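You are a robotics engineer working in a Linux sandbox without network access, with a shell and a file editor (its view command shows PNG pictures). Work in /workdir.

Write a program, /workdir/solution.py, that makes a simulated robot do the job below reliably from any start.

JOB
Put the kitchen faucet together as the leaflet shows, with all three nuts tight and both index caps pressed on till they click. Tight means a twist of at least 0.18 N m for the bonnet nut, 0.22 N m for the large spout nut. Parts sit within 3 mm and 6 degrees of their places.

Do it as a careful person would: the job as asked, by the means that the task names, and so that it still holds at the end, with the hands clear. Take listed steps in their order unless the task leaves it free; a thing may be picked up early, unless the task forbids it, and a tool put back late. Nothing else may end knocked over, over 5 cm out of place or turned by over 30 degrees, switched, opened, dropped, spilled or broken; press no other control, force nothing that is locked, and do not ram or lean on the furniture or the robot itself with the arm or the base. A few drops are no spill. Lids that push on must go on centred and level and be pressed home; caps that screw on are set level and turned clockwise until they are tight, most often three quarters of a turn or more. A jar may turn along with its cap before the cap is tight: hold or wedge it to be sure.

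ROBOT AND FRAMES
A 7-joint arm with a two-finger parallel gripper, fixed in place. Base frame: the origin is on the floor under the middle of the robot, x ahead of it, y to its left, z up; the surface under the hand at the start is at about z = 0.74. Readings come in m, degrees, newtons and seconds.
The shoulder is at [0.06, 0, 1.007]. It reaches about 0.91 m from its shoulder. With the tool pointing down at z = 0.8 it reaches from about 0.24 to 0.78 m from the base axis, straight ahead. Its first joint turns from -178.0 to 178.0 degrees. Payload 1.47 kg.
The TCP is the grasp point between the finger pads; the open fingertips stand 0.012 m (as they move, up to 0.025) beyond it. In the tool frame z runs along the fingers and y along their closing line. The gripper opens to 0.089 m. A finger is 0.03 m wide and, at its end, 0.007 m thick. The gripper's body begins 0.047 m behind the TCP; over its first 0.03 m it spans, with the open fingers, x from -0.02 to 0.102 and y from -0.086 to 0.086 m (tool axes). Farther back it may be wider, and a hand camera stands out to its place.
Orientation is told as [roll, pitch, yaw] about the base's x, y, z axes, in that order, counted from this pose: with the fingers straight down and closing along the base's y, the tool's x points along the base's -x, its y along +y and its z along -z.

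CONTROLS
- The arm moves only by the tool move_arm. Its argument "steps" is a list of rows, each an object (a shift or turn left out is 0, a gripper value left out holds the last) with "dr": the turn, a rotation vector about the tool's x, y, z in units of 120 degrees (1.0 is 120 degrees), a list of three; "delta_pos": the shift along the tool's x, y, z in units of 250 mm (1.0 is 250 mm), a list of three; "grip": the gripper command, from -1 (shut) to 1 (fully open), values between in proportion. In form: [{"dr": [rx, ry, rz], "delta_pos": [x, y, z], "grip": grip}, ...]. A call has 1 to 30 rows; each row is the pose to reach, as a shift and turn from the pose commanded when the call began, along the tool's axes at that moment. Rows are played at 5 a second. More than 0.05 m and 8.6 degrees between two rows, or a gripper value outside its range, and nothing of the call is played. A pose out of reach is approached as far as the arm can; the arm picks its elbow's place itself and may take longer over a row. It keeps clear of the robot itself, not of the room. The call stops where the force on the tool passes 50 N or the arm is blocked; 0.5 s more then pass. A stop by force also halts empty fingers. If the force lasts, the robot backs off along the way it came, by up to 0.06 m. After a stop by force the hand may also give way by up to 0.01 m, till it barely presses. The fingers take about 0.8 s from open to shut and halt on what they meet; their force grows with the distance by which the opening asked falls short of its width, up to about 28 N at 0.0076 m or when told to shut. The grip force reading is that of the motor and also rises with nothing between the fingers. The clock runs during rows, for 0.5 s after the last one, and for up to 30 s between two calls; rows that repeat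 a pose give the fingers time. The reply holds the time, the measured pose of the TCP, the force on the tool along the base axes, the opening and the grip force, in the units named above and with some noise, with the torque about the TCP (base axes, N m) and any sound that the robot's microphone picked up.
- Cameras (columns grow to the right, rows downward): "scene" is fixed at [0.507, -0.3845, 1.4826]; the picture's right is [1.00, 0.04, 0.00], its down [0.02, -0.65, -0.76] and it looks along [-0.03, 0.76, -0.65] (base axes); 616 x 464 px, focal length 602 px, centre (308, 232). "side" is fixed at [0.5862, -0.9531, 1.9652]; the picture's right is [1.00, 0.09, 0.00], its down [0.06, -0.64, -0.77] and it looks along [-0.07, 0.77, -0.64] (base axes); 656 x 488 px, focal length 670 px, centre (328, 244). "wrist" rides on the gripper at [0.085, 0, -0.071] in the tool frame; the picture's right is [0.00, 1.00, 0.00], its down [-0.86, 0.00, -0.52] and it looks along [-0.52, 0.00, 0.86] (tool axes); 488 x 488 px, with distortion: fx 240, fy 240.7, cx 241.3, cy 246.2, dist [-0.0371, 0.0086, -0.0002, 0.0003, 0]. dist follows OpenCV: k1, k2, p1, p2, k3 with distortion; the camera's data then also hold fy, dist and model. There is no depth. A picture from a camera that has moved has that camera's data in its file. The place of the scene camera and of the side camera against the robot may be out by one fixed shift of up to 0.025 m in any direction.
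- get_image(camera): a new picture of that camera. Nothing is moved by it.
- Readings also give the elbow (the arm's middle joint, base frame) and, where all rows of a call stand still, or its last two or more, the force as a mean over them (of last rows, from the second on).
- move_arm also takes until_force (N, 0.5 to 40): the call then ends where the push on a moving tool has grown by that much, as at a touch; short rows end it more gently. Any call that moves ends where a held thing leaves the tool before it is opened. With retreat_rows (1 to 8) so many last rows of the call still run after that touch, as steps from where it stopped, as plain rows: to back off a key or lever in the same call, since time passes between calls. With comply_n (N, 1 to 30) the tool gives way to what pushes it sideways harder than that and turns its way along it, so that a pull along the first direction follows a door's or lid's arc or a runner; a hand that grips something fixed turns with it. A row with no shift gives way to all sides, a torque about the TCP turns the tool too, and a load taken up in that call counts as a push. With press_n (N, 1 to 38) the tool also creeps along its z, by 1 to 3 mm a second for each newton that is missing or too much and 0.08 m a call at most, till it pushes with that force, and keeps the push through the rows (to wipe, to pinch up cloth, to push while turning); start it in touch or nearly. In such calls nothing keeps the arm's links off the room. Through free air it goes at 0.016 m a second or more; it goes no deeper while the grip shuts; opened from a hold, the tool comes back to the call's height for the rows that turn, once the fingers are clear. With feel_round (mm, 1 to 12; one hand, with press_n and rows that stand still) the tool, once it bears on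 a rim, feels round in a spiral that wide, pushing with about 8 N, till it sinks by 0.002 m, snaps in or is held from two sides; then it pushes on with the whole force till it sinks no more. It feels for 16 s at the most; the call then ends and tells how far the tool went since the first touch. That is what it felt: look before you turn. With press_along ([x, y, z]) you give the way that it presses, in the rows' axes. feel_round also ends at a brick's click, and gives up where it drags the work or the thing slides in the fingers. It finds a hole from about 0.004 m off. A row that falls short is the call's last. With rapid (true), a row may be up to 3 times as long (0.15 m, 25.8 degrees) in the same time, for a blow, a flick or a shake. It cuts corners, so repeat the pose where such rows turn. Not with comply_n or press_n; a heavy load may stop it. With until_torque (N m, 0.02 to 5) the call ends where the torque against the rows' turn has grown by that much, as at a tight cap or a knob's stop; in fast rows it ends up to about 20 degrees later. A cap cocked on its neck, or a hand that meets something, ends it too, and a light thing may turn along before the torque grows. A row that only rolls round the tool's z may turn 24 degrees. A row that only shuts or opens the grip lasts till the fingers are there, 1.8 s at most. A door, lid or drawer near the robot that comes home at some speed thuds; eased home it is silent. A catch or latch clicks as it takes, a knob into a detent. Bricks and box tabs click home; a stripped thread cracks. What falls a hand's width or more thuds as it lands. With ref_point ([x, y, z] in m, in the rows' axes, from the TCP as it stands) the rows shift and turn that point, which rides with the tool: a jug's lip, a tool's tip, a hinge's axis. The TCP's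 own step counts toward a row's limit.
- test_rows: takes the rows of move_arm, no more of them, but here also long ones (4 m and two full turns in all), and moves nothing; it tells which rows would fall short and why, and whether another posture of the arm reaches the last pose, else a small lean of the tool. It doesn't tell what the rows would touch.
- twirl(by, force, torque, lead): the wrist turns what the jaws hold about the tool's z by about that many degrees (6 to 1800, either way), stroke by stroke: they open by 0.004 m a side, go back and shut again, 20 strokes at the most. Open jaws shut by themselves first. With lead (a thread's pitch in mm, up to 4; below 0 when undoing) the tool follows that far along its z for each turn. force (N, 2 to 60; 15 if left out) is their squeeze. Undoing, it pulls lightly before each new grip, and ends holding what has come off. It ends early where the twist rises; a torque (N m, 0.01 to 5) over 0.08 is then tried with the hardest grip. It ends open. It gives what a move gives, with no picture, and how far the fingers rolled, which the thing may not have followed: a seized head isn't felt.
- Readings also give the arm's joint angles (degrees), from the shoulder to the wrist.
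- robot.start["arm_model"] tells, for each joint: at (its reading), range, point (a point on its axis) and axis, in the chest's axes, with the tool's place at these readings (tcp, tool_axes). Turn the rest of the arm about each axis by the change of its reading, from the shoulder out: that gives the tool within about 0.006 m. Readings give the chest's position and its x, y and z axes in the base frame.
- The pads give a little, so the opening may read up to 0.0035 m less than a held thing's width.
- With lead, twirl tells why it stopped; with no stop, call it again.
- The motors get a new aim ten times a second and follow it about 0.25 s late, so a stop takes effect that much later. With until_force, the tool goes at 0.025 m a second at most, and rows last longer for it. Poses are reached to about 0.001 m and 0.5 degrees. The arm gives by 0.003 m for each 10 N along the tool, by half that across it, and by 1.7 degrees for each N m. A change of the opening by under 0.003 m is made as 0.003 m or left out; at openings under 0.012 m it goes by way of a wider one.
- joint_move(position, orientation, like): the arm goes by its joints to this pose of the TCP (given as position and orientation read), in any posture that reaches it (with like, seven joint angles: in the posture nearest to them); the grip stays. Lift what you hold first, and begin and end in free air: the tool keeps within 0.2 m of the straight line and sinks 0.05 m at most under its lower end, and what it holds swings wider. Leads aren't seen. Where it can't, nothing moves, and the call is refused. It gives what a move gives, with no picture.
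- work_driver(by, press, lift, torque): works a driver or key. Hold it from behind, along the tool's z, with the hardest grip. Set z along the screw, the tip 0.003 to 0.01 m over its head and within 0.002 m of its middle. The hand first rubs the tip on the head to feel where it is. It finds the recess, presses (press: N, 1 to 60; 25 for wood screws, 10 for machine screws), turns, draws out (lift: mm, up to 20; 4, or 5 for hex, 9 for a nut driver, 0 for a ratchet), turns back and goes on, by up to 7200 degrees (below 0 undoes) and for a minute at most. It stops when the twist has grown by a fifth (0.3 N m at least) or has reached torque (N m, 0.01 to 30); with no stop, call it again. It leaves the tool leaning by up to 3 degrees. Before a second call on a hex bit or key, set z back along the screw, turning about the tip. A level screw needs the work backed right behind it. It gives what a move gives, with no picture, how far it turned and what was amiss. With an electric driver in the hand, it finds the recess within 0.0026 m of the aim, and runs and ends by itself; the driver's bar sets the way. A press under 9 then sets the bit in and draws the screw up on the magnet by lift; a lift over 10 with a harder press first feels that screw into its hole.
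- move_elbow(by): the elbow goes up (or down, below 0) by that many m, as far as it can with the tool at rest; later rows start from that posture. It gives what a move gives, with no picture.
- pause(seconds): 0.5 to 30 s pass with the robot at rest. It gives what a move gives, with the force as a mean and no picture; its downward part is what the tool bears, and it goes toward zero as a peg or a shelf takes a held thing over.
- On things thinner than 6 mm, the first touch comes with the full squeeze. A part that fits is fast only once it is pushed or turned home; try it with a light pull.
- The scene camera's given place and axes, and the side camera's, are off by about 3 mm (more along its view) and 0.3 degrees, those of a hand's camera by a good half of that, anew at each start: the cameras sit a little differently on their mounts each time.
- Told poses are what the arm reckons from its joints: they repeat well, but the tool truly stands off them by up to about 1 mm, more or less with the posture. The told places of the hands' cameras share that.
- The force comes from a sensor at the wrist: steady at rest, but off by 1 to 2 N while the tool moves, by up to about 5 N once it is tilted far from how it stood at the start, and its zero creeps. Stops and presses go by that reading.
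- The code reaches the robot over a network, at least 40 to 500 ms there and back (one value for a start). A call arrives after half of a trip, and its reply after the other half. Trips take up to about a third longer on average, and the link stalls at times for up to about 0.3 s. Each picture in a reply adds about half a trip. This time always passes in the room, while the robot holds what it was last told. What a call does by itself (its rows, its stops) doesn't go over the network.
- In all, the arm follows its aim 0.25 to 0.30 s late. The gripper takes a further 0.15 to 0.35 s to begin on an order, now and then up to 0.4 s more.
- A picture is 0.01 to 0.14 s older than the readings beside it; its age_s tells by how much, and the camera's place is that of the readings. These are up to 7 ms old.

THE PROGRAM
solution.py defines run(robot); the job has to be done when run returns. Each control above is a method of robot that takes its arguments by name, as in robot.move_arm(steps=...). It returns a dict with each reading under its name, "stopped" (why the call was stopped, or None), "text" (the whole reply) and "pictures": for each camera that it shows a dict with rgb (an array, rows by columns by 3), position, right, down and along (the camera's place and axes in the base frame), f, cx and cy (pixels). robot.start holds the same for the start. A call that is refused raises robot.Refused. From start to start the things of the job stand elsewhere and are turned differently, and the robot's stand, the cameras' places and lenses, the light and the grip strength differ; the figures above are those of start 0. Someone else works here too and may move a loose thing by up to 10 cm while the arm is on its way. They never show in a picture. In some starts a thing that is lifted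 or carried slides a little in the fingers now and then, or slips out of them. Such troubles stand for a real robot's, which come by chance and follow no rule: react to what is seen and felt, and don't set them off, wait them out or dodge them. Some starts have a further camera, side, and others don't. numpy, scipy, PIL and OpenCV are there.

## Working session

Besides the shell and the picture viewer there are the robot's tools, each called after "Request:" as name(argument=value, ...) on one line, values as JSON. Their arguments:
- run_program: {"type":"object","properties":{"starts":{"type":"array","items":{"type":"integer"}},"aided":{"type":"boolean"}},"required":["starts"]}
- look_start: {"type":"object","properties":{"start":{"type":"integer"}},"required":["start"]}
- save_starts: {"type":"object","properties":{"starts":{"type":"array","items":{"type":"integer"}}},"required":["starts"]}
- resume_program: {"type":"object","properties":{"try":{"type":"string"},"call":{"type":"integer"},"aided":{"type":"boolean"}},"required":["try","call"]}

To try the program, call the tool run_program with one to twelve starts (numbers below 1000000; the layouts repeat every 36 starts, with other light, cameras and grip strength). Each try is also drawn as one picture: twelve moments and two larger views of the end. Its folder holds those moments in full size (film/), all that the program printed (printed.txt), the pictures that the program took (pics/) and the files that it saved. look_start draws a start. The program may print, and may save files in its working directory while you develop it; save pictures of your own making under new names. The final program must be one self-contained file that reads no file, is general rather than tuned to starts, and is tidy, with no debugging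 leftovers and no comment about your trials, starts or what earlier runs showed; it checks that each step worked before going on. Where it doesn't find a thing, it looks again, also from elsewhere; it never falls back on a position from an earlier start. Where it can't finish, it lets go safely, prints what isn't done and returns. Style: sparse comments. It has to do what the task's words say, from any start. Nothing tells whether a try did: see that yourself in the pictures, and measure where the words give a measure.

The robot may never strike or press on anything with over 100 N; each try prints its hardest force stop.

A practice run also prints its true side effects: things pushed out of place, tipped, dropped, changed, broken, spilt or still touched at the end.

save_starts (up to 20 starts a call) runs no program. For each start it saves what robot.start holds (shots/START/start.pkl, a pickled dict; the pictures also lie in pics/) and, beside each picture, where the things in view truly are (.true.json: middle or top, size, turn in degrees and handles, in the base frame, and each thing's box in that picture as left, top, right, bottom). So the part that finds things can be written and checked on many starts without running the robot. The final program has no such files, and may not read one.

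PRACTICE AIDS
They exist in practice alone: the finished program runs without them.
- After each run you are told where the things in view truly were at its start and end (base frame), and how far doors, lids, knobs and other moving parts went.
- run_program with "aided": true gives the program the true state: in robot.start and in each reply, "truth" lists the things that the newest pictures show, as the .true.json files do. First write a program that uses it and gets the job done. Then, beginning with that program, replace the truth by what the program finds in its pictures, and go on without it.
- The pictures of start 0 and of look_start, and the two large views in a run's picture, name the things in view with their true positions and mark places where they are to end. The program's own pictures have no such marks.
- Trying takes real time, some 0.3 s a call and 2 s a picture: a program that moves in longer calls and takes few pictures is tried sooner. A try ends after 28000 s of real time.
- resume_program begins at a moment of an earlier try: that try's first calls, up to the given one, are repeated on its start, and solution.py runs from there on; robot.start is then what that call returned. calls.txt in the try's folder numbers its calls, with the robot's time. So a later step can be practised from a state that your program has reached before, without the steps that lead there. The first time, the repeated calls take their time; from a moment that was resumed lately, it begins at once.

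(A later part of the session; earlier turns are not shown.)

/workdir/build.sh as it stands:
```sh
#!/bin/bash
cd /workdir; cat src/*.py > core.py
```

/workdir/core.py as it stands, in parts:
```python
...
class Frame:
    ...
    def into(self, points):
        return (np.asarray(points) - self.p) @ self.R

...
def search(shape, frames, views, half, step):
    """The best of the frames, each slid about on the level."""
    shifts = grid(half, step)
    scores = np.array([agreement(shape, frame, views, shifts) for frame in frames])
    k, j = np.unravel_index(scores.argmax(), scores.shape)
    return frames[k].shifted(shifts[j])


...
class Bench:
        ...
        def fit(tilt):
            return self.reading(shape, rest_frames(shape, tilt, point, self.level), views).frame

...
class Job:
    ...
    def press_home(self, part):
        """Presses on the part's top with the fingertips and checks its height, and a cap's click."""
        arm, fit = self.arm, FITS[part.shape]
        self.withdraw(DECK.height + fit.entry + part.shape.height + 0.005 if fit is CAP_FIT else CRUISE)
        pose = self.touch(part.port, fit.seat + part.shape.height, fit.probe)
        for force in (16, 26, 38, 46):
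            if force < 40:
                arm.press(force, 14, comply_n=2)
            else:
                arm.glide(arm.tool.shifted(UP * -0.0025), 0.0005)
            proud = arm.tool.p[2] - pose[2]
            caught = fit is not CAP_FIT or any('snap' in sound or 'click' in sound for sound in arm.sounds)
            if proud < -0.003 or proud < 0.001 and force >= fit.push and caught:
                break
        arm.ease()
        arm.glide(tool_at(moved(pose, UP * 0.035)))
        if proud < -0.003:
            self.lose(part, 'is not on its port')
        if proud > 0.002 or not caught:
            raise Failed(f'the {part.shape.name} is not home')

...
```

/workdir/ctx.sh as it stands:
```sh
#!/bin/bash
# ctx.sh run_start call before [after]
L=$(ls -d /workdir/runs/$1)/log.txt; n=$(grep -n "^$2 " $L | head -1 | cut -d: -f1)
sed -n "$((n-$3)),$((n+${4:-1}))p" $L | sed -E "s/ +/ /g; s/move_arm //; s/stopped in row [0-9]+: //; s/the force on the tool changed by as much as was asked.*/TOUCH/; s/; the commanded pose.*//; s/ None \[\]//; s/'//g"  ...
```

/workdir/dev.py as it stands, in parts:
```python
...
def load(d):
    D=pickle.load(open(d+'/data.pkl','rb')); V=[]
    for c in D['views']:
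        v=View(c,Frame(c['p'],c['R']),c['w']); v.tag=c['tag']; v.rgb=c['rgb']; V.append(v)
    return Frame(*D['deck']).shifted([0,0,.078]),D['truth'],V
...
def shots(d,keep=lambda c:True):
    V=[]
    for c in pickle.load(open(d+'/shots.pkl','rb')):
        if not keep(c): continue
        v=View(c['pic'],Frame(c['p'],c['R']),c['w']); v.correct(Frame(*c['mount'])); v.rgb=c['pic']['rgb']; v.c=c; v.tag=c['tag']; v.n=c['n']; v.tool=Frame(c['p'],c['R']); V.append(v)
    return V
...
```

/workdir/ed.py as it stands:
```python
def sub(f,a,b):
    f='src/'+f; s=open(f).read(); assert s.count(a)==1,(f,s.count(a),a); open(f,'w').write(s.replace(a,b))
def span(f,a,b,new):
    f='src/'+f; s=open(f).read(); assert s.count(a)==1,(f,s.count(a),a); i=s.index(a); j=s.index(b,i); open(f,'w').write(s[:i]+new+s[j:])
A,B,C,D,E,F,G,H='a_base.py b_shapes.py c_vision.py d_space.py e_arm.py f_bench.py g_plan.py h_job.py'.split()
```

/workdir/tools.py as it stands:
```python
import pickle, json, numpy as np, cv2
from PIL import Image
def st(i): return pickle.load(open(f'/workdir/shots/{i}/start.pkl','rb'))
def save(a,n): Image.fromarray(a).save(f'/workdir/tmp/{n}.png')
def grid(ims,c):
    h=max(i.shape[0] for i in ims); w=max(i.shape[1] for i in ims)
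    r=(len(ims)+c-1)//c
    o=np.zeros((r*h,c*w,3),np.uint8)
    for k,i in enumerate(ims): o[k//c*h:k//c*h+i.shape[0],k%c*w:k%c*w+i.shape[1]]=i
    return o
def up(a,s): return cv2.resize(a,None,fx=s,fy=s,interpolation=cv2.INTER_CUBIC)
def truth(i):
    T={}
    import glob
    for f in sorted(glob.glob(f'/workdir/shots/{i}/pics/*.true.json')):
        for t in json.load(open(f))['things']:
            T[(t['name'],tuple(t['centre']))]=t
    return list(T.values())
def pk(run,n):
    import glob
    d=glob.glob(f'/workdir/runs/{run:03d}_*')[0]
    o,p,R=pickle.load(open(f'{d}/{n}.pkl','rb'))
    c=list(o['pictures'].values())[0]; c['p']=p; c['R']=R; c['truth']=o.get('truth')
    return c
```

Request:
run_program(starts=[238,239,240,241,242,243,244,245,246,247,248,251], aided=true)

```text
start 238: the program ran to its end; ended at 1331 s after 792 calls; force stops 0; side effects: none; picture: runs/035_start238/film.png
truly, at the start (base frame, m): hot cartridge middle [0.233, 0.675, 0.777], turned 118.0 degrees; faucet knob middle [0.097, 0.591, 0.752], turned 71.0 degrees; cold cartridge middle [0.217, 0.485, 0.777], turned 115.0 degrees; faucet knob middle [0.623, 0.434, 0.752], turned -65.0 degrees; spout bushing middle [0.421, 0.391, 0.756], turned 8.0 degrees; gooseneck spout middle [0.73, 0.474, 0.852], turned 0.0 degrees; bonnet nut middle [0.261, 0.374, 0.752], turned -80.0 degrees; hot index cap middle [0.346, 0.393, 0.747], turned 18.0 degrees; bonnet nut middle [0.501, 0.344, 0.752], turned 94.0 degrees; cold index cap middle [0.686, 0.447, 0.747], turned 1.0 degrees; large spout nut middle [0.514, 0.436, 0.751], turned -93.0 degrees
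truly, at the end (base frame, m): faucet knob middle [0.348, 0.515, 0.845], turned 41.0 degrees; cold cartridge middle [0.551, 0.516, 0.831], turned 85.0 degrees; faucet knob middle [0.551, 0.516, 0.845], turned -117.0 degrees; spout bushing middle [0.45, 0.515, 0.812], turned 14.0 degrees; gooseneck spout middle [0.447, 0.456, 0.904], turned -2.0 degrees; bonnet nut middle [0.348, 0.515, 0.821], turned -101.0 degrees; hot index cap middle [0.348, 0.515, 0.865], turned 29.0 degrees; bonnet nut middle [0.551, 0.515, 0.821], turned 63.0 degrees; cold index cap middle [0.551, 0.516, 0.865], turned -13.0 degrees; large spout nut middle [0.45, 0.515, 0.82], turned -150.0 degrees
truly, parts that move: vise jaw slides from 0 (shut) to 33 (open) mm: 0 at the start, 0 to 0 on the way, 0 at the end; vise crank turns from 0 (shut) to 1980 (open) degrees: 0 at the start, 0 to 0 on the way, 0 at the end
height -0.9 -> 0.8185
Trouble: the bonnet nut slipped out of the fingers [#140 pick].
Trouble: the knob slipped out of the fingers [#658 pick].
calls 792 time 1331 cpu 87 pics 89 {'base.47': 0.75, 'insp.28': 0.53, 'again.18': 0.49, 'still.22': 0.44, 'spout.36': 0.67}

start 239: the program ran to its end; ended at 1203 s after 701 calls; force stops 0; side effects: none; picture: runs/035_start239/film.png
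truly, at the start (base frame, m): hot cartridge middle [0.423, 0.445, 0.777], turned -78.0 degrees; faucet knob middle [0.271, 0.533, 0.752], turned 63.0 degrees; cold cartridge middle [0.517, 0.656, 0.777], turned -113.0 degrees; faucet knob middle [0.568, 0.273, 0.752], turned -141.0 degrees; spout bushing middle [0.547, 0.351, 0.756], turned -58.0 degrees; gooseneck spout middle [0.78, 0.172, 0.852], turned -45.0 degrees; bonnet nut middle [0.402, 0.507, 0.752], turned 42.0 degrees; hot index cap middle [0.67, 0.131, 0.747], turned 2.0 degrees; bonnet nut middle [0.688, 0.21, 0.752], turned -121.0 degrees; cold index cap middle [0.508, 0.29, 0.747], turned -113.0 degrees; large spout nut middle [0.375, 0.391, 0.751], turned 41.0 degrees
truly, at the end (base frame, m): hot cartridge middle [0.54, 0.472, 0.831], turned -90.0 degrees; faucet knob middle [0.683, 0.327, 0.845], turned 26.0 degrees; cold cartridge middle [0.684, 0.327, 0.831], turned -136.0 degrees; faucet knob middle [0.54, 0.471, 0.845], turned -101.0 degrees; spout bushing middle [0.611, 0.399, 0.812], turned -56.0 degrees; gooseneck spout middle [0.572, 0.356, 0.904], turned -43.0 degrees; bonnet nut middle [0.54, 0.471, 0.821], turned -57.0 degrees; hot index cap middle [0.54, 0.472, 0.865], turned 74.0 degrees; bonnet nut middle [0.684, 0.328, 0.821], turned 164.0 degrees; cold index cap middle [0.684, 0.327, 0.865], turned -119.0 degrees; large spout nut middle [0.612, 0.399, 0.82], turned 5.0 degrees
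truly, parts that move: vise jaw slides from 0 (shut) to 33 (open) mm: 0 at the start, 0 to 0 on the way, 0 at the end
height -0.7 -> 0.8181
SLID bonnet nut #130 [ 0. -0.  3.] 0.0
calls 701 time 1203 cpu 41 pics 60 {'base.47': 0.75, 'again.18': 0.61, 'still.22': 0.42, 'spout.36': 0.59}

start 240: the program ran to its end; ended at 1245 s after 737 calls; force stops 0; side effects: none; picture: runs/035_start240/film.png
truly, at the start (base frame, m): hot cartridge middle [0.338, 0.519, 0.777], turned -89.0 degrees; faucet knob middle [0.254, 0.304, 0.752], turned 19.0 degrees; cold cartridge middle [0.44, 0.582, 0.777], turned 158.0 degrees; faucet knob middle [0.507, 0.078, 0.752], turned 43.0 degrees; spout bushing middle [0.394, 0.172, 0.756], turned -147.0 degrees; gooseneck spout middle [0.674, 0.066, 0.852], turned -45.0 degrees; bonnet nut middle [0.463, 0.156, 0.752], turned 38.0 degrees; hot index cap middle [0.418, 0.218, 0.747], turned 117.0 degrees; bonnet nut middle [0.576, 0.109, 0.752], turned 88.0 degrees; cold index cap middle [0.579, -0.02, 0.747], turned 130.0 degrees; large spout nut middle [0.204, 0.428, 0.751], turned -135.0 degrees
truly, at the end (base frame, m): hot cartridge middle [0.434, 0.365, 0.831], turned -109.0 degrees; faucet knob middle [0.434, 0.365, 0.845], turned 9.0 degrees; cold cartridge middle [0.578, 0.222, 0.831], turned 104.0 degrees; faucet knob middle [0.577, 0.222, 0.845], turned 61.0 degrees; spout bushing middle [0.505, 0.293, 0.812], turned -138.0 degrees; gooseneck spout middle [0.463, 0.252, 0.904], turned -46.0 degrees; bonnet nut middle [0.434, 0.365, 0.821], turned 60.0 degrees; hot index cap middle [0.434, 0.365, 0.865], turned 125.0 degrees; bonnet nut middle [0.577, 0.222, 0.821], turned 25.0 degrees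; cold index cap middle [0.578, 0.222, 0.865], turned 148.0 degrees; large spout nut middle [0.506, 0.293, 0.82], turned -118.0 degrees; faucet leaflet middle [0.646, 0.381, 0.873], turned -44.0 degrees
truly, parts that move: vise jaw slides from 0 (shut) to 33 (open) mm: 0 at the start, 0 to 0 on the way, 0 at the end; vise crank turns from 0 (shut) to 1980 (open) degrees: 0 at the start, 0 to 0 on the way, 0 at the end
height -0.2 -> 0.8181
Trouble: the hot cap is not under the fingers [#633 still_there].
calls 737 time 1245 cpu 48 pics 70 {'base.47': 0.71, 'insp.28': 0.62, 'again.18': 0.5, 'still.22': 0.34, 'spout.36': 0.56}

start 241: the program ran to its end; ended at 1212 s after 699 calls; force stops 0; side effects: none; picture: runs/035_start241/film.png
truly, at the start (base frame, m): hot cartridge middle [0.341, 0.359, 0.777], turned 116.0 degrees; faucet knob middle [0.313, 0.264, 0.752], turned -76.0 degrees; cold cartridge middle [0.323, 0.498, 0.777], turned 31.0 degrees; faucet knob middle [0.601, -0.041, 0.752], turned -30.0 degrees; spout bushing middle [0.53, 0.139, 0.756], turned 44.0 degrees; gooseneck spout middle [0.71, 0.031, 0.852], turned -45.0 degrees; bonnet nut middle [0.398, 0.245, 0.752], turned -49.0 degrees; hot index cap middle [0.499, 0.09, 0.747], turned -17.0 degrees; bonnet nut middle [0.657, 0.07, 0.752], turned -12.0 degrees; cold index cap middle [0.574, 0.101, 0.747], turned 58.0 degrees; large spout nut middle [0.467, 0.17, 0.751], turned 62.0 degrees; faucet leaflet middle [0.688, 0.362, 0.873], turned -45.0 degrees
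truly, at the end (base frame, m): hot cartridge middle [0.47, 0.33, 0.831], turned 98.0 degrees; faucet knob middle [0.469, 0.33, 0.845], turned -84.0 degrees; cold cartridge middle [0.613, 0.186, 0.831], turned -17.0 degrees; faucet knob middle [0.613, 0.186, 0.845], turned -5.0 degrees; spout bushing middle [0.541, 0.258, 0.812], turned 67.0 degrees; gooseneck spout middle [0.499, 0.216, 0.904], turned -45.0 degrees; bonnet nut middle [0.469, 0.33, 0.821], turned -2.0 degrees; hot index cap middle [0.47, 0.33, 0.865], turned 6.0 degrees; bonnet nut middle [0.613, 0.186, 0.821], turned 67.0 degrees; cold index cap middle [0.613, 0.186, 0.865], turned 61.0 degrees; large spout nut middle [0.541, 0.258, 0.82], turned 57.0 degrees
truly, parts that move: vise jaw slides from 0 (shut) to 33 (open) mm: 0 at the start, 0 to 0 on the way, 0 at the end
height -0.2 -> 0.8181
calls 699 time 1212 cpu 48 pics 63 {'base.47': 0.74, 'insp.28': 0.64, 'again.18': 0.56, 'still.22': 0.39, 'spout.36': 0.64}

start 242: the program ran to its end; ended at 1400 s after 710 calls; force stops 0; side effects: none; picture: runs/035_start242/film.png
truly, at the start (base frame, m): hot cartridge middle [0.514, 0.21, 0.777], turned 64.0 degrees; faucet knob middle [0.487, 0.291, 0.752], turned -137.0 degrees; cold cartridge middle [0.346, 0.349, 0.777], turned 6.0 degrees; faucet knob middle [0.664, 0.102, 0.752], turned -126.0 degrees; spout bushing middle [0.756, 0.065, 0.756], turned -116.0 degrees; gooseneck spout middle [0.851, 0.031, 0.852], turned -45.0 degrees; bonnet nut middle [0.528, 0.515, 0.752], turned 180.0 degrees; hot index cap middle [0.426, 0.228, 0.747], turned 2.0 degrees; bonnet nut middle [0.58, 0.192, 0.752], turned -81.0 degrees; cold index cap middle [0.609, 0.074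, 0.747], turned 80.0 degrees; large spout nut middle [0.531, 0.382, 0.751], turned -130.0 degrees
truly, at the end (base frame, m): hot cartridge middle [0.611, 0.33, 0.831], turned 68.0 degrees; faucet knob middle [0.61, 0.33, 0.845], turned -141.0 degrees; cold cartridge middle [0.754, 0.186, 0.831], turned -38.0 degrees; faucet knob middle [0.754, 0.186, 0.845], turned -115.0 degrees; spout bushing middle [0.682, 0.258, 0.812], turned -109.0 degrees; gooseneck spout middle [0.642, 0.215, 0.904], turned -43.0 degrees; bonnet nut middle [0.754, 0.186, 0.821], turned 148.0 degrees; hot index cap middle [0.611, 0.33, 0.865], turned -2.0 degrees; bonnet nut middle [0.611, 0.33, 0.821], turned -73.0 degrees; cold index cap middle [0.754, 0.186, 0.865], turned 90.0 degrees; large spout nut middle [0.682, 0.258, 0.82], turned 112.0 degrees
truly, parts that move: vise jaw slides from 0 (shut) to 33 (open) mm: 0 at the start, 0 to 0 on the way, 0 at the end; vise crank turns from 0 (shut) to 1980 (open) degrees: 0 at the start, 0 to 0 on the way, 0 at the end
height -0.1 -> 0.8178
calls 710 time 1400 cpu 41 pics 59 {'base.47': 0.73, 'again.18': 0.56, 'still.22': 0.41, 'spout.36': 0.61}

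start 243: the program ran to its end; ended at 1265 s after 753 calls; force stops 0; side effects: none; picture: runs/035_start243/film.png
truly, at the start (base frame, m): hot cartridge middle [0.457, 0.404, 0.777], turned -78.0 degrees; faucet knob middle [0.291, 0.675, 0.752], turned -83.0 degrees; cold cartridge middle [0.412, 0.484, 0.777], turned -47.0 degrees; faucet knob middle [0.731, 0.295, 0.752], turned -110.0 degrees; spout bushing middle [0.553, 0.362, 0.756], turned -51.0 degrees; gooseneck spout middle [0.745, 0.207, 0.852], turned -45.0 degrees; bonnet nut middle [0.314, 0.48, 0.752], turned -61.0 degrees; hot index cap middle [0.407, 0.428, 0.747], turned -167.0 degrees; bonnet nut middle [0.494, 0.321, 0.752], turned 173.0 degrees; cold index cap middle [0.585, 0.19, 0.747], turned 39.0 degrees; large spout nut middle [0.55, 0.276, 0.751], turned -138.0 degrees
truly, at the end (base frame, m): hot cartridge middle [0.505, 0.507, 0.831], turned -76.0 degrees; faucet knob middle [0.504, 0.507, 0.845], turned -130.0 degrees; cold cartridge middle [0.649, 0.363, 0.831], turned -72.0 degrees; faucet knob middle [0.648, 0.363, 0.845], turned -67.0 degrees; spout bushing middle [0.576, 0.434, 0.812], turned -58.0 degrees; gooseneck spout middle [0.537, 0.391, 0.904], turned -43.0 degrees; bonnet nut middle [0.648, 0.363, 0.821], turned -131.0 degrees; hot index cap middle [0.505, 0.507, 0.865], turned 177.0 degrees; bonnet nut middle [0.505, 0.507, 0.821], turned -112.0 degrees; cold index cap middle [0.649, 0.363, 0.865], turned 47.0 degrees; large spout nut middle [0.576, 0.435, 0.82], turned -111.0 degrees
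truly, parts that move: vise jaw slides from 0 (shut) to 33 (open) mm: 0 at the start, 0 to 0 on the way, 0 at the end; vise crank turns from 0 (shut) to 1980 (open) degrees: 0 at the start, 0 to 0 on the way, 0 at the end
height -0.3 -> 0.8182
Trouble: the bushing is not under the fingers [#102 still_there].
Trouble: the knob slipped out of the fingers [#590 pick].
calls 753 time 1265 cpu 79 pics 84 {'base.47': 0.7, 'insp.28': 0.5, 'again.18': 0.47, 'still.22': 0.33, 'spout.36': 0.55}

start 244: the program ran to its end; ended at 1220 s after 713 calls; force stops 0; side effects: none; picture: runs/035_start244/film.png
truly, at the start (base frame, m): hot cartridge middle [0.534, 0.159, 0.777], turned -147.0 degrees; faucet knob middle [0.559, 0.091, 0.752], turned 142.0 degrees; cold cartridge middle [0.5, 0.22, 0.777], turned 92.0 degrees; faucet knob middle [0.671, 0.046, 0.752], turned 160.0 degrees; spout bushing middle [0.441, 0.403, 0.756], turned -174.0 degrees; gooseneck spout middle [0.816, 0.066, 0.852], turned -45.0 degrees; bonnet nut middle [0.388, 0.3, 0.752], turned 68.0 degrees; hot index cap middle [0.288, 0.397, 0.747], turned -43.0 degrees; bonnet nut middle [0.76, 0.091, 0.752], turned 61.0 degrees; cold index cap middle [0.478, 0.324, 0.747], turned 131.0 degrees; large spout nut middle [0.621, 0.137, 0.751], turned 105.0 degrees
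truly, at the end (base frame, m): hot cartridge middle [0.575, 0.365, 0.831], turned -129.0 degrees; faucet knob middle [0.575, 0.365, 0.845], turned 161.0 degrees; cold cartridge middle [0.719, 0.222, 0.831], turned 4.0 degrees; faucet knob middle [0.719, 0.221, 0.845], turned 164.0 degrees; spout bushing middle [0.647, 0.293, 0.812], turned 76.0 degrees; gooseneck spout middle [0.604, 0.252, 0.904], turned -45.0 degrees; bonnet nut middle [0.575, 0.365, 0.821], turned 53.0 degrees; hot index cap middle [0.575, 0.365, 0.865], turned -63.0 degrees; bonnet nut middle [0.719, 0.221, 0.821], turned 62.0 degrees; cold index cap middle [0.719, 0.222, 0.865], turned 94.0 degrees; large spout nut middle [0.647, 0.293, 0.82], turned 115.0 degrees
truly, parts that move: vise jaw slides from 0 (shut) to 33 (open) mm: 0 at the start, 0 to 0 on the way, 0 at the end
height 0.0 -> 0.8181
calls 713 time 1220 cpu 46 pics 63 {'base.47': 0.75, 'insp.28': 0.56, 'again.18': 0.49, 'still.22': 0.35, 'spout.36': 0.55}

start 245: the program ran to its end; ended at 1408 s after 716 calls; force stops 0; side effects: none; picture: runs/035_start245/film.png
truly, at the start (base frame, m): hot cartridge middle [0.5, 0.527, 0.777], turned 140.0 degrees; faucet knob middle [0.487, 0.161, 0.752], turned 66.0 degrees; cold cartridge middle [0.369, 0.35, 0.777], turned -4.0 degrees; faucet knob middle [0.659, 0.028, 0.752], turned 118.0 degrees; spout bushing middle [0.321, 0.297, 0.756], turned -85.0 degrees; gooseneck spout middle [0.78, 0.031, 0.852], turned -45.0 degrees; bonnet nut middle [0.523, 0.086, 0.752], turned 122.0 degrees; hot index cap middle [0.412, 0.323, 0.747], turned -21.0 degrees; bonnet nut middle [0.784, 0.128, 0.752], turned -104.0 degrees; cold index cap middle [0.424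, 0.121, 0.747], turned 71.0 degrees; large spout nut middle [0.435, 0.245, 0.751], turned 44.0 degrees
truly, at the end (base frame, m): hot cartridge middle [0.54, 0.33, 0.831], turned 117.0 degrees; faucet knob middle [0.54, 0.33, 0.845], turned 75.0 degrees; cold cartridge middle [0.684, 0.186, 0.831], turned -35.0 degrees; faucet knob middle [0.683, 0.186, 0.845], turned 119.0 degrees; spout bushing middle [0.611, 0.258, 0.812], turned -105.0 degrees; gooseneck spout middle [0.57, 0.216, 0.904], turned -45.0 degrees; bonnet nut middle [0.54, 0.33, 0.821], turned 111.0 degrees; hot index cap middle [0.54, 0.33, 0.865], turned -31.0 degrees; bonnet nut middle [0.684, 0.186, 0.821], turned -88.0 degrees; cold index cap middle [0.684, 0.186, 0.865], turned 73.0 degrees; large spout nut middle [0.612, 0.258, 0.82], turned 55.0 degrees
truly, parts that move: vise jaw slides from 0 (shut) to 33 (open) mm: 0 at the start, 0 to 0 on the way, 0 at the end
height -0.1 -> 0.8186
calls 716 time 1408 cpu 73 pics 63 {'base.47': 0.64, 'insp.28': 0.56, 'again.18': 0.41, 'still.22': 0.42, 'spout.36': 0.62}

start 246: the program ran to its end; ended at 1334 s after 714 calls; force stops 0; side effects: none; picture: runs/035_start246/film.png
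truly, at the start (base frame, m): hot cartridge middle [0.238, 0.409, 0.777], turned -3.0 degrees; faucet knob middle [0.383, 0.319, 0.752], turned 97.0 degrees; cold cartridge middle [0.482, 0.263, 0.777], turned -160.0 degrees; faucet knob middle [0.573, 0.171, 0.752], turned -132.0 degrees; spout bushing middle [0.591, 0.089, 0.756], turned -92.0 degrees; gooseneck spout middle [0.71, 0.101, 0.852], turned -45.0 degrees; bonnet nut middle [0.448, 0.17, 0.752], turned 160.0 degrees; hot index cap middle [0.523, 0.234, 0.747], turned 111.0 degrees; bonnet nut middle [0.309, 0.261, 0.752], turned 74.0 degrees; cold index cap middle [0.469, 0.317, 0.747], turned -176.0 degrees; large spout nut middle [0.505, 0.115, 0.751], turned -76.0 degrees
truly, at the end (base frame, m): hot cartridge middle [0.469, 0.401, 0.831], turned -25.0 degrees; faucet knob middle [0.469, 0.4, 0.845], turned 124.0 degrees; cold cartridge middle [0.613, 0.257, 0.831], turned -171.0 degrees; faucet knob middle [0.613, 0.257, 0.845], turned -132.0 degrees; spout bushing middle [0.54, 0.329, 0.812], turned -75.0 degrees; gooseneck spout middle [0.5, 0.286, 0.904], turned -43.0 degrees; bonnet nut middle [0.613, 0.257, 0.821], turned 161.0 degrees; hot index cap middle [0.469, 0.401, 0.865], turned 111.0 degrees; bonnet nut middle [0.469, 0.401, 0.821], turned 62.0 degrees; cold index cap middle [0.613, 0.257, 0.865], turned 167.0 degrees; large spout nut middle [0.541, 0.329, 0.82], turned -56.0 degrees
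truly, parts that move: vise jaw slides from 0 (shut) to 33 (open) mm: 0 at the start, 0 to 0 on the way, 0 at the end; vise crank turns from 0 (shut) to 1980 (open) degrees: 0 at the start, 0 to 0 on the way, 0 at the end
height -0.6 -> 0.8179
SLID spout #684 [-5.2  0.   3. ] 0.0
calls 714 time 1334 cpu 69 pics 60 {'base.47': 0.73, 'again.18': 0.46, 'still.22': 0.37, 'spout.36': 0.57}

start 247: the program ran to its end; ended at 1436 s after 726 calls; force stops 0; side effects: none; picture: runs/035_start247/film.png
truly, at the start (base frame, m): hot cartridge middle [0.462, 0.285, 0.777], turned 11.0 degrees; faucet knob middle [0.314, 0.537, 0.752], turned 95.0 degrees; cold cartridge middle [0.376, 0.472, 0.777], turned 72.0 degrees; faucet knob middle [0.728, 0.053, 0.752], turned 76.0 degrees; spout bushing middle [0.465, 0.44, 0.756], turned -93.0 degrees; gooseneck spout middle [0.816, 0.137, 0.852], turned -45.0 degrees; bonnet nut middle [0.409, 0.389, 0.752], turned -157.0 degrees; hot index cap middle [0.491, 0.505, 0.747], turned -22.0 degrees; bonnet nut middle [0.653, 0.176, 0.752], turned 121.0 degrees; cold index cap middle [0.768, 0.149, 0.747], turned -129.0 degrees; large spout nut middle [0.521, 0.341, 0.751], turned -156.0 degrees
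truly, at the end (base frame, m): hot cartridge middle [0.575, 0.436, 0.831], turned 14.0 degrees; faucet knob middle [0.575, 0.436, 0.845], turned 111.0 degrees; cold cartridge middle [0.719, 0.292, 0.831], turned 37.0 degrees; faucet knob middle [0.72, 0.292, 0.845], turned 96.0 degrees; spout bushing middle [0.647, 0.364, 0.812], turned -109.0 degrees; gooseneck spout middle [0.605, 0.323, 0.904], turned -45.0 degrees; bonnet nut middle [0.575, 0.436, 0.821], turned 180.0 degrees; hot index cap middle [0.575, 0.436, 0.865], turned -87.0 degrees; bonnet nut middle [0.719, 0.292, 0.821], turned 99.0 degrees; cold index cap middle [0.719, 0.292, 0.865], turned -111.0 degrees; large spout nut middle [0.647, 0.364, 0.82], turned -121.0 degrees
truly, parts that move: vise jaw slides from 0 (shut) to 33 (open) mm: 0 at the start, 0 to 0 on the way, 0 at the end
height -0.9 -> 0.8178
calls 726 time 1435 cpu 46 pics 63 {'base.47': 0.73, 'insp.28': 0.65, 'again.18': 0.52, 'still.22': 0.42, 'spout.36': 0.61}

start 248: the program ran to its end; ended at 1482 s after 798 calls; force stops 0; side effects: none; picture: runs/035_start248/film.png
truly, at the start (base frame, m): hot cartridge middle [0.536, 0.437, 0.777], turned 65.0 degrees; faucet knob middle [0.517, 0.301, 0.752], turned 23.0 degrees; cold cartridge middle [0.448, 0.583, 0.777], turned 129.0 degrees; faucet knob middle [0.542, -0.104, 0.752], turned -112.0 degrees; spout bushing middle [0.476, 0.11, 0.756], turned 84.0 degrees; gooseneck spout middle [0.574, -0.03, 0.852], turned -90.0 degrees; bonnet nut middle [0.431, 0.356, 0.752], turned -76.0 degrees; hot index cap middle [0.466, 0.535, 0.747], turned -92.0 degrees; bonnet nut middle [0.715, -0.018, 0.752], turned 113.0 degrees; cold index cap middle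 [0.529, 0.125, 0.747], turned 151.0 degrees; large spout nut middle [0.485, 0.199, 0.751], turned 153.0 degrees; faucet leaflet middle [0.788, 0.247, 0.873], turned -88.0 degrees
truly, at the end (base frame, m): hot cartridge middle [0.615, 0.351, 0.831], turned 170.0 degrees; faucet knob middle [0.615, 0.351, 0.845], turned 56.0 degrees; cold cartridge middle [0.615, 0.148, 0.831], turned 85.0 degrees; faucet knob middle [0.614, 0.149, 0.845], turned -60.0 degrees; spout bushing middle [0.614, 0.25, 0.812], turned 96.0 degrees; gooseneck spout middle [0.556, 0.25, 0.904], turned -90.0 degrees; bonnet nut middle [0.615, 0.352, 0.821], turned -131.0 degrees; hot index cap middle [0.615, 0.351, 0.865], turned -110.0 degrees; bonnet nut middle [0.615, 0.148, 0.821], turned 90.0 degrees; cold index cap middle [0.615, 0.148, 0.865], turned -174.0 degrees; large spout nut middle [0.615, 0.25, 0.82], turned 172.0 degrees
truly, parts that move: vise jaw slides from 0 (shut) to 33 (open) mm: 0 at the start, 0 to 0 on the way, 0 at the end; vise crank turns from 0 (shut) to 1980 (open) degrees: 0 at the start, 0 to 0 on the way, 0 at the end
height -1.5 -> 0.8167
Trouble: the hot cartridge slipped out of the fingers [#54 pick].
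calls 798 time 1482 cpu 92 pics 84 {'base.47': 0.75, 'insp.28': 0.45, 'again.18': 0.51, 'still.22': 0.5, 'spout.36': 0.64}

start 251: the program ran to its end; ended at 1494 s after 802 calls; force stops 0; side effects: none; picture: runs/035_start251/film.png
truly, at the start (base frame, m): hot cartridge middle [0.514, 0.297, 0.777], turned -109.0 degrees; faucet knob middle [0.37, 0.308, 0.752], turned 31.0 degrees; cold cartridge middle [0.375, 0.561, 0.754], turned 32.0 degrees; faucet knob middle [0.514, 0.176, 0.752], turned 4.0 degrees; spout bushing middle [0.516, 0.57, 0.756], turned -169.0 degrees; gooseneck spout middle [0.816, 0.066, 0.852], turned -45.0 degrees; bonnet nut middle [0.453, 0.256, 0.752], turned 50.0 degrees; hot index cap middle [0.606, 0.21, 0.747], turned 22.0 degrees; bonnet nut middle [0.627, 0.1, 0.752], turned -38.0 degrees; cold index cap middle [0.69, 0.012, 0.747], turned -114.0 degrees; large spout nut middle [0.455, 0.351, 0.751], turned 70.0 degrees
truly, at the end (base frame, m): hot cartridge middle [0.575, 0.365, 0.831], turned -110.0 degrees; faucet knob middle [0.719, 0.221, 0.845], turned 4.0 degrees; cold cartridge middle [0.719, 0.221, 0.831], turned 48.0 degrees; faucet knob middle [0.575, 0.365, 0.845], turned 12.0 degrees; spout bushing middle [0.647, 0.293, 0.812], turned 162.0 degrees; gooseneck spout middle [0.605, 0.251, 0.904], turned -45.0 degrees; bonnet nut middle [0.575, 0.365, 0.821], turned 53.0 degrees; hot index cap middle [0.575, 0.365, 0.865], turned 22.0 degrees; bonnet nut middle [0.719, 0.221, 0.821], turned -23.0 degrees; cold index cap middle [0.719, 0.221, 0.865], turned -71.0 degrees; large spout nut middle [0.647, 0.293, 0.82], turned 56.0 degrees
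truly, parts that move: vise jaw slides from 0 (shut) to 33 (open) mm: 0 at the start, 0 to 0 on the way, 0 at the end
height -2.1 -> 0.8172
Trouble: the cold cap is not on its port [#709 press_home].
Trouble: the cold cap was not found [#725 fetch].
SLID spout #768 [-5.3  0.   3.1] 0.0
calls 802 time 1494 cpu 58 pics 89 {'base.47': 0.73, 'insp.28': 0.65, 'again.18': 0.57, 'still.22': 0.43, 'spout.36': 0.66}
```

```bash
cd /workdir && ./ctx.sh 034_start235 1 0 0 >/dev/null; ./ctx.sh 035_start251 709 26 2; echo; ./ctx.sh 035_start251 743 2 14; ./ctx.sh 035_start251 32 6 4
```

```text
689 3 {until_force: 5} t1289.0 [0.6931 0.0094 0.7704] [ 0. 10.2 154.9] F [-0.4 0.3 0. ] T [-0.04 -0.05 -0.01] w 0.0423
690 2 {} t1290.2 [0.6924 0.0083 0.7707] [ -0.4 9.9 155.3] F [-0.4 0.4 0.2] T [-0.06 -0.05 -0.02] w 0.0423
 > still_there cold cap #690 t1290
691 get_image {camera: wrist}
 take cold cap 0 tilt 10 [0.019 0.019]
692 1 {} t1292.0 [0.6924 0.0081 0.7707] [ -0.4 9.9 155.3] F [-0.4 0.5 0.1] T [-0.08 -0.04 -0.02] w 0.0189
693 5 {} t1293.8 [0.6936 0.0087 0.851 ] [ 0.3 9.8 155. ] F [-0.3 0.2 0. ] T [-0.03 -0.05 -0.02] w 0.0189
 > insert cold #693 t1294
694 3 {} t1295.4 [0.7067 0.024 0.889 ] [ 0. 9.9 169.7] F [-0.5 0.8 0.6] T [-0.08 -0.03 0. ] w 0.0189
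695 9 {} t1298.0 [0.7208 0.1953 0.9169] [ 0.1 9.8 -175.5] F [-0.2 0.2 0.4] T [-0.04 -0.03 0. ] w 0.0189
696 3 {} t1299.3 [0.7227 0.2221 0.9139] [ 0. 9.7 -161.7] F [-0.2 0.4 0.3] T [-0.04 -0.02 -0.02] w 0.0189
697 get_image {camera: wrist}
 > sink #697 t1299
698 2 {until_force: 6} t1301.1 [0.7229 0.2213 0.9027] [ 0.1 10.3 -161.3] F [-0.5 0.3 0.2] T [-0.05 -0.06 -0.02] w 0.0189
699 2 {until_force: 2.5} t1302.7 [0.7232 0.2214 0.8896] [ 0. 9.8 -161.3] F [-0.6 -0.1 1.2] T [-0.01 -0.04 -0.01] w 0.0189 TOUCH
 > release #699 t1303
700 1 {} t1304.5 [0.7231 0.2215 0.8895] [ 0. 9.8 -161.3] F [-0.3 0.1 0.3] T [ 0. -0.03 -0.01] w 0.0348
701 2 {} t1305.8 [0.7233 0.2214 0.9129] [ 0. 9.8 -161.3] F [-0.4 0.3 0.1] T [-0.05 -0.06 -0.02] w 0.0348
 > press_home cold cap #701 t1306
702 1 {} t1307.3 [0.7232 0.2213 0.9125] [ 0. 9.8 -161.3] F [-0.4 0.4 0. ] T [-0.06 -0.05 -0.02] w 0.0
703 1 {} t1308.4 [0.7284 0.2229 0.9291] [ -0.1 8.2 -165.1] F [-0.3 0.1 0. ] T [-0.01 -0.04 -0.01] w 0.0
704 3 {until_force: 6} t1310.2 [0.7291 0.2219 0.9072] [ -0.1 7.7 -165.1] F [-0.5 0.2 0.1] T [-0.02 -0.07 0. ] w 0.0
705 2 {until_force: 3} t1311.7 [0.7291 0.2231 0.8979] [ 0.1 7.9 -165.1] F [-0.5 0.2 0.9] T [-0.02 -0.04 0. ] w 0.0 TOUCH
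706 14 {press_n: 16, comply_n: 2} t1315.2 [0.7298 0.2234 0.8972] [ 0.1 7.1 -165.1] F [ 0.1 0.8 14.8] T [-0.08 0.13 -0.01] w 0.0
707 14 {press_n: 26, comply_n: 2} t1318.8 [0.7304 0.2237 0.8955] [ -0.1 4.8 -165.1] F [ 0.5 0.8 25.8] T [-0.1 0.27 -0.01] w 0.0 None [heard: snap]
708 8 {press_n: 1, comply_n: 1} t1321.1 [0.7289 0.2232 0.8956] [ -0.2 3.1 -165.1] F [0.1 0.4 1.1] T [-0.06 -0.03 0. ] w 0.0
709 3 {} t1322.4 [0.7287 0.2233 0.934 ] [ 0.3 7.6 -165.1] F [-0.1 0.1 0.2] T [ 0. -0.01 0. ] w 0.0
 ! press_home the cold cap is not on its port
 > recover #709 t1322

 > fetch cold cap cold #742 t1376
 > press_home cold cap #742 t1376
743 1 {} t1380.9 [0.7784 0.1426 1.0428] [ 0. 19.8 -136. ] F [-0.1 0.3 0.1] T [-0.04 0.01 -0.02] w 0.0
744 6 {} t1382.8 [0.7282 0.2215 0.9297] [ 0.1 8.3 -165. ] F [-0.3 -0.1 0.3] T [ 0.01 -0.03 -0.01] w 0.0
745 3 {until_force: 6} t1384.7 [0.7287 0.2231 0.9057] [ 0. 7.7 -164.8] F [-0.5 0.3 0.2] T [-0.03 -0.06 -0.01] w 0.0
746 2 {until_force: 3} t1386.2 [0.7292 0.2223 0.8967] [ 0. 7.9 -165.1] F [-0.5 0. 0.4] T [-0.03 -0.05 0. ] w 0.0 TOUCH
747 14 {press_n: 16, comply_n: 2} t1389.7 [0.7295 0.2229 0.8961] [ 0.1 7. -165. ] F [-1.1 -1. 16.1] T [-0.03 0.16 0.01] w 0.0
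748 8 {press_n: 1, comply_n: 1} t1392.0 [0.7287 0.2225 0.8963] [ 0. 5.8 -165. ] F [0.1 0. 2.4] T [-0.01 -0.05 0. ] w 0.0
749 3 {} t1393.4 [0.7285 0.2227 0.9328] [ 0.1 7.6 -165. ] F [-0.3 0.1 0.1] T [-0.02 -0.03 -0.01] w 0.0
 > assemble spout middle #749 t1393
 > fit_spout #749 t1393
 > see_spout spout #749 t1393
750 1 {} t1395.1 [0.7282 0.2225 0.9333] [ 0.1 7.9 -165. ] F [-0.4 0. -0.2] T [ 0. -0.06 -0.01] w 0.05
751 13 {} t1398.6 [0.7401 0.1563 0.9889] [ -0.3 39.8 141. ] F [-0.7 0.5 -0.3] T [-0.08 -0.08 -0.03] w 0.05
752 get_image {camera: wrist}
753 13 {} t1402.4 [ 0.757 -0.0115 0.9896] [ 0.1 39.9 -129. ] F [-0.1 0.2 0.4] T [-0.05 0.02 -0.03] w 0.05
754 get_image {camera: wrist}
26 get_image {camera: wrist}
27 10 {} t60.1 [0.5696 0.3411 0.8866] [ 0. 39.9 146.4] F [0. 0.1 0.7] T [ 0. 0.1 -0.08] w 0.0887
28 get_image {camera: wrist}
29 1 {} t62.7 [0.5688 0.3416 0.8859] [ 0. 39.9 146.5] F [-0.3 0.3 0.2] T [-0.03 0.02 -0.06] w 0.0189
30 15 {} t66.4 [0.575 0.3641 0.8739] [ 0. -0.1 -150.1] F [0.1 0.1 0.3] T [-0.03 0.02 -0.01] w 0.0189
31 3 {until_force: 6} t68.2 [0.5747 0.3633 0.8526] [ 0. 0. -150.2] F [-0.2 -0.2 0.3] T [ 0.03 -0.03 0. ] w 0.0189
32 2 {until_force: 3} t69.8 [0.5744 0.3632 0.8421] [ 0. 0. -150.2] F [-0.3 -0.2 0.7] T [0. 0. 0.] w 0.0189 TOUCH
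33 8 {press_n: 4} t72.1 [0.5747 0.3635 0.8421] [ 0. 0. -150.1] F [-2. -1.4 4.9] T [0. 0.06 0.03] w 0.0189
34 3 {} t73.4 [0.5745 0.3634 0.8768] [ 0. 0. -150.2] F [0.1 0.1 0. ] T [ 0. 0.03 -0.01] w 0.0189
 > inspect bonnet nut #34 t73
35 1 {} t83.3 [0.5745 0.3634 0.8768] [ 0. 0. -150.2] F [ 0.1 -0.1 0. ] T [0.02 0.01 0. ] w 0.0884
```

```bash
cd /workdir && cat > t79.py <<'E'
import glob,re,numpy as np,collections
D=collections.defaultdict(list)
for d in sorted(glob.glob('runs/028_*')+glob.glob('runs/03[3-9]_*')+glob.glob('runs/04*')):
    L=open(d+'/log.txt').read().splitlines()
    for i,l in enumerate(L):
        m=re.search(r'> press_home (.*) #',l)
        if not m: continue
        rows=[]
        for r in L[i+1:]:
            if not r[0].isdigit(): break
            rows.append(r)
        z=lambda r:float(re.search(r't[\d.]+ \[([^\]]+)\]',r)[1].split()[2])
        P=[r for r in rows if 'press_n' in r and "'press_n': 1," not in r]
        if not P: continue
        F=int(re.search(r"press_n': (\d+)",P[-1])[1])
        D[m[1].split()[-1]].append((round((z(P[-1])-z(rows[-1])+.035)*1e3,1),F,len(P),d[5:]))
for k,v in D.items():
    v.sort(); print(k,len(v),'med',v[len(v)//2][0],v[:3],v[-3:],collections.Counter(x[1] for x in v))
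E
python t79.py; grep -n "KNOB = \|_CAP\b.*=\|BUSHING = \|CARTRIDGE.*=" src/b_shapes.py; sed -n 163,182p src/b_shapes.py
```

```text
cartridge 94 med -0.2 [(-1.8, 26, 2, '035_start251'), (-1.6, 26, 2, '035_start248'), (-1.5, 26, 2, '028_start208')] [(0.8, 26, 2, '035_start242'), (0.9, 26, 2, '033_start214'), (1.4, 26, 2, '033_start218')] Counter({26: 94})
bushing 47 med -0.0 [(-1.5, 16, 1, '035_start248'), (-1.5, 16, 1, '035_start251'), (-1.3, 16, 1, '034_start237')] [(0.8, 16, 1, '035_start243'), (1.0, 16, 1, '028_start208'), (1.8, 16, 1, '035_start242')] Counter({16: 47})
knob 94 med -0.1 [(-1.4, 16, 1, '035_start239'), (-1.4, 16, 1, '035_start245'), (-1.4, 16, 1, '035_start248')] [(1.1, 16, 1, '034_start236'), (1.3, 16, 1, '034_start235'), (1.4, 16, 1, '033_start218')] Counter({16: 94})
cap 95 med -0.4 [(-3.5, 26, 2, '035_start251'), (-2.9, 16, 1, '035_start248'), (-2.6, 26, 2, '028_start203')] [(0.8, 26, 2, '034_start226'), (0.8, 26, 2, '034_start236'), (0.9, 16, 1, '028_start206')] Counter({26: 68, 16: 26, 38: 1})
170:CARTRIDGE = [(0.024, 0.0086), (0.036, 0.0127), (0.074, 0.0038)]
172:HOT_CARTRIDGE = Turned('hot cartridge', 'red', CARTRIDGE, 1, side_lean=81)
173:COLD_CARTRIDGE = Turned('cold cartridge', 'blue', CARTRIDGE, 1, side_lean=81)
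174:BUSHING = Turned('bushing', 'white', [(0.022, 0.013), (0.032, 0.0169)], 1, (0.0102, 0.0102), side_lean=80)
177:KNOB = Turned('knob', 'black', [(0.005, 0.018), (0.0215, 0.0225), (0.024, 0.0205)], 1, (0.0046, 0.0041))
178:HOT_CAP = Turned('hot cap', 'red', CAP, 0, (0.004, 0))
179:COLD_CAP = Turned('cold cap', 'blue', CAP, 0, (0.004, 0))
        return [Solid(frame @ Frame((a + b) / 2, spin([1, 0, 0], np.degrees(np.arctan2(a[1] - b[1], b[2] - a[2])))),
                      self.tube + 0.002 * (a[2] > 0.1), np.linalg.norm(b - a) / 2 + 0.004) for a, b in zip(knots, knots[1:])]

    def balls(self):
        return np.r_[np.c_[self.spine[::8], np.full(20, 0.013)], [[0, 0, 0.004, 0.016], [0, 0, -0.025, 0.011]]]


CARTRIDGE = [(0.024, 0.0086), (0.036, 0.0127), (0.074, 0.0038)]
CAP = [(0.013, 0.0094), (0.014, 0.0082)]
HOT_CARTRIDGE = Turned('hot cartridge', 'red', CARTRIDGE, 1, side_lean=81)
COLD_CARTRIDGE = Turned('cold cartridge', 'blue', CARTRIDGE, 1, side_lean=81)
BUSHING = Turned('bushing', 'white', [(0.022, 0.013), (0.032, 0.0169)], 1, (0.0102, 0.0102), side_lean=80)
BONNET_NUT = Turned('bonnet nut', 'metal', [(0.0215, 0.0185), (0.024, 0.0184)], 0, (0.0145, 0.0051), True)
LARGE_NUT = Turned('large nut', 'metal', [(0.0195, 0.0225), (0.022, 0.0223)], 0, (0.0185, 0.0112), True)
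KNOB = Turned('knob', 'black', [(0.005, 0.018), (0.0215, 0.0225), (0.024, 0.0205)], 1, (0.0046, 0.0041))
HOT_CAP = Turned('hot cap', 'red', CAP, 0, (0.004, 0))
COLD_CAP = Turned('cold cap', 'blue', CAP, 0, (0.004, 0))
DECK, BASE, LEAFLET, SPOUT = Deck(), Base(), Leaflet(), Spout()
SPOUT_STAND = Block(0.07, 0.07, 0.038, [(0.028, 0.028, 0.003), (-0.028, -0.028, 0.003)])
RACK = Block(0.06, 0.12, 0.025, [(0, 0.03, 0.01), (0, -0.03, 0.01)])
```

```bash
cd /workdir && cat > /tmp/e91.py <<'E'
from ed import *
sub(H,"if proud < -0.003 or proud < 0.001 and force >= fit.push and caught:","if proud < -0.007 or proud < 0.0015 and force >= fit.push and caught:")
sub(H,"        if proud < -0.003:\n","        if proud < -0.007:\n")
sub(H,"if proud > 0.002 or not caught:","if proud > 0.003 or not caught:")
E
PYTHONPATH=/workdir python /tmp/e91.py; ./build.sh
for d in runs/028_* runs/03[3-5]_*; do echo -n "$(grep -c '> see_spout' $d/log.txt) "; done; echo
cat > t80.py <<'E'
import glob,re,numpy as np,collections
out=collections.defaultdict(list)
for d in sorted(glob.glob('runs/028_*')+glob.glob('runs/03[3-9]_*')+glob.glob('runs/04*')):
    L=open(d+'/log.txt').read().splitlines()
    for i,l in enumerate(L):
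        m=re.search(r'> tighten (.*) #',l)
        if not m: continue
        rows=[]
        for r in L[i+1:]:
            if '> assemble' in r or '!' in r: break
            rows.append(r)
        n=sum('until_torque' in r for r in rows); pt=sum('pull_tight' in r for r in rows); pauses=sum(' pause ' in r for r in rows)
        W=[float(re.search(r' w ([\d.]+)',r)[1]) for r in rows if 'until_torque' in r]
        tz=[float(re.search(r' T \[([^\]]+)\]',r)[1].split()[2]) for r in rows if ' pause ' in r]
        out[m[1]].append((n,pt,(pauses-1)//4,round(min(W)*1e3,1),round(max(W)*1e3,1),round(np.convolve(np.array(tz[1:])-tz[0],np.ones(8)/8,'valid').__abs__().max(),2),d[5:]))
for k,v in out.items():
    print(k,len(v))
    for j,nm in enumerate('strokes pulls steps wmin wmax tz'.split()): s=sorted(v,key=lambda x:x[j]); print('  ',nm,[x[j] for x in s[:3]],s[len(s)//2][j],[x[j] for x in s[-3:]],s[0][-1],s[-1][-1])
E
python t80.py
```

```text
2 3 2 3 2 3 3 3 3 3 3 2 2 3 2 2 3 3 2 2 2 2 2 0 2 2 3 2 3 3 2 3 2 2 3 2 2 2 2 2 2 2 3 2 2 3 3 3 
bonnet nut 94
   strokes [18, 18, 18] 18 [19, 19, 19] 028_start202 035_start244
   pulls [1, 1, 1] 1 [1, 1, 1] 028_start202 035_start251
   steps [5, 5, 5] 7 [10, 10, 10] 028_start202 035_start242
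   wmin [36.6, 36.6, 36.6] 36.7 [36.9, 36.9, 36.9] 028_start207 035_start242
   wmax [36.7, 36.7, 36.7] 36.9 [37.4, 37.4, 37.4] 028_start203 034_start229
   tz [np.float64(0.4), np.float64(0.4), np.float64(0.4)] 0.45 [np.float64(0.51), np.float64(0.54), np.float64(0.55)] 028_start205 033_start224
large nut 47
   strokes [18, 18, 18] 18 [19, 19, 19] 028_start203 034_start233
   pulls [1, 1, 1] 1 [1, 1, 1] 028_start202 035_start251
   steps [4, 4, 4] 4 [5, 5, 5] 028_start202 035_start247
   wmin [44.6, 44.6, 44.7] 44.8 [44.9, 45.0, 45.0] 033_start221 028_start209
   wmax [44.6, 44.7, 44.7] 45.1 [45.3, 45.3, 45.4] 035_start248 033_start221
   tz [np.float64(0.4), np.float64(0.41), np.float64(0.42)] 0.48 [np.float64(0.6), np.float64(0.61), np.float64(0.63)] 028_start204 035_start239
```

```bash
cd /workdir && grep -l crack runs/0*/log.txt | head -3; ls start0/pics runs/035_start242 runs/035_start242/film | head -50; python - <<'E'
from dev import *
for d in ['runs/035_start%d'%k for k in (238,239,240,241,242,243)]:
    S=pickle.load(open(d+'/shots.pkl','rb'))
    deck=Frame(*S[-1]['deck'])
    a=[t for t in S[0]['truth'] if 'goose' in t['name']][0]
    t=[t for t in S[-1]['truth'] if 'goose' in t['name']][0]
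    print((deck.into(a['centre'])*1e3).round(1),a['tilt'],'->',(deck.into(t['centre'])*1e3).round(1),{k:v for k,v in t.items() if k not in('centre','name','box')}, round(deck.yaw,1))
E
```

```text
runs/035_start242:
calls.txt
film
film.png
log.txt
pics
printed.txt
shots.pkl
solution.py

runs/035_start242/film:
00_0s.png
01_49s.png
02_108s.png
03_155s.png
04_222s.png
05_345s.png
06_475s.png
07_726s.png
08_848s.png
09_992s.png
10_1224s.png
11_1400s.png

start0/pics:
000_scene.json
000_scene.png
000_side.json
000_side.png
000_wrist.json
000_wrist.png
[281.4 -43.3  33.1] 2 -> [ -1.6 -60.9  85.1] {'size': [0.03, 0.138, 0.218], 'yaw': -2.0, 'tilt': 3, 'foot_top_z': [0.791, 1.016]} 0.1
[280.5 -43.5  33.7] 2 -> [  3.3 -60.4  85.7] {'size': [0.03, 0.138, 0.218], 'yaw': -43.0, 'tilt': 3, 'foot_top_z': [0.791, 1.016]} -45.0
[280.9 -40.   33.9] 2 -> [  0.2 -57.8  85.9] {'size': [0.03, 0.138, 0.218], 'yaw': -46.0, 'tilt': 3, 'foot_top_z': [0.791, 1.016]} -45.0
[279.7 -41.9  33.9] 2 -> [ -0.3 -60.3  85.9] {'size': [0.03, 0.138, 0.218], 'yaw': -45.0, 'tilt': 3, 'foot_top_z': [0.791, 1.016]} -45.0
[281.3 -42.5  34.2] 2 -> [  3.4 -59.9  86.2] {'size': [0.03, 0.138, 0.218], 'yaw': -43.0, 'tilt': 3, 'foot_top_z': [0.791, 1.016]} -44.9
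[280.9 -43.1  33.8] 2 -> [  3.8 -60.3  85.8] {'size': [0.03, 0.138, 0.218], 'yaw': -43.0, 'tilt': 3, 'foot_top_z': [0.791, 1.016]} -45.0
```

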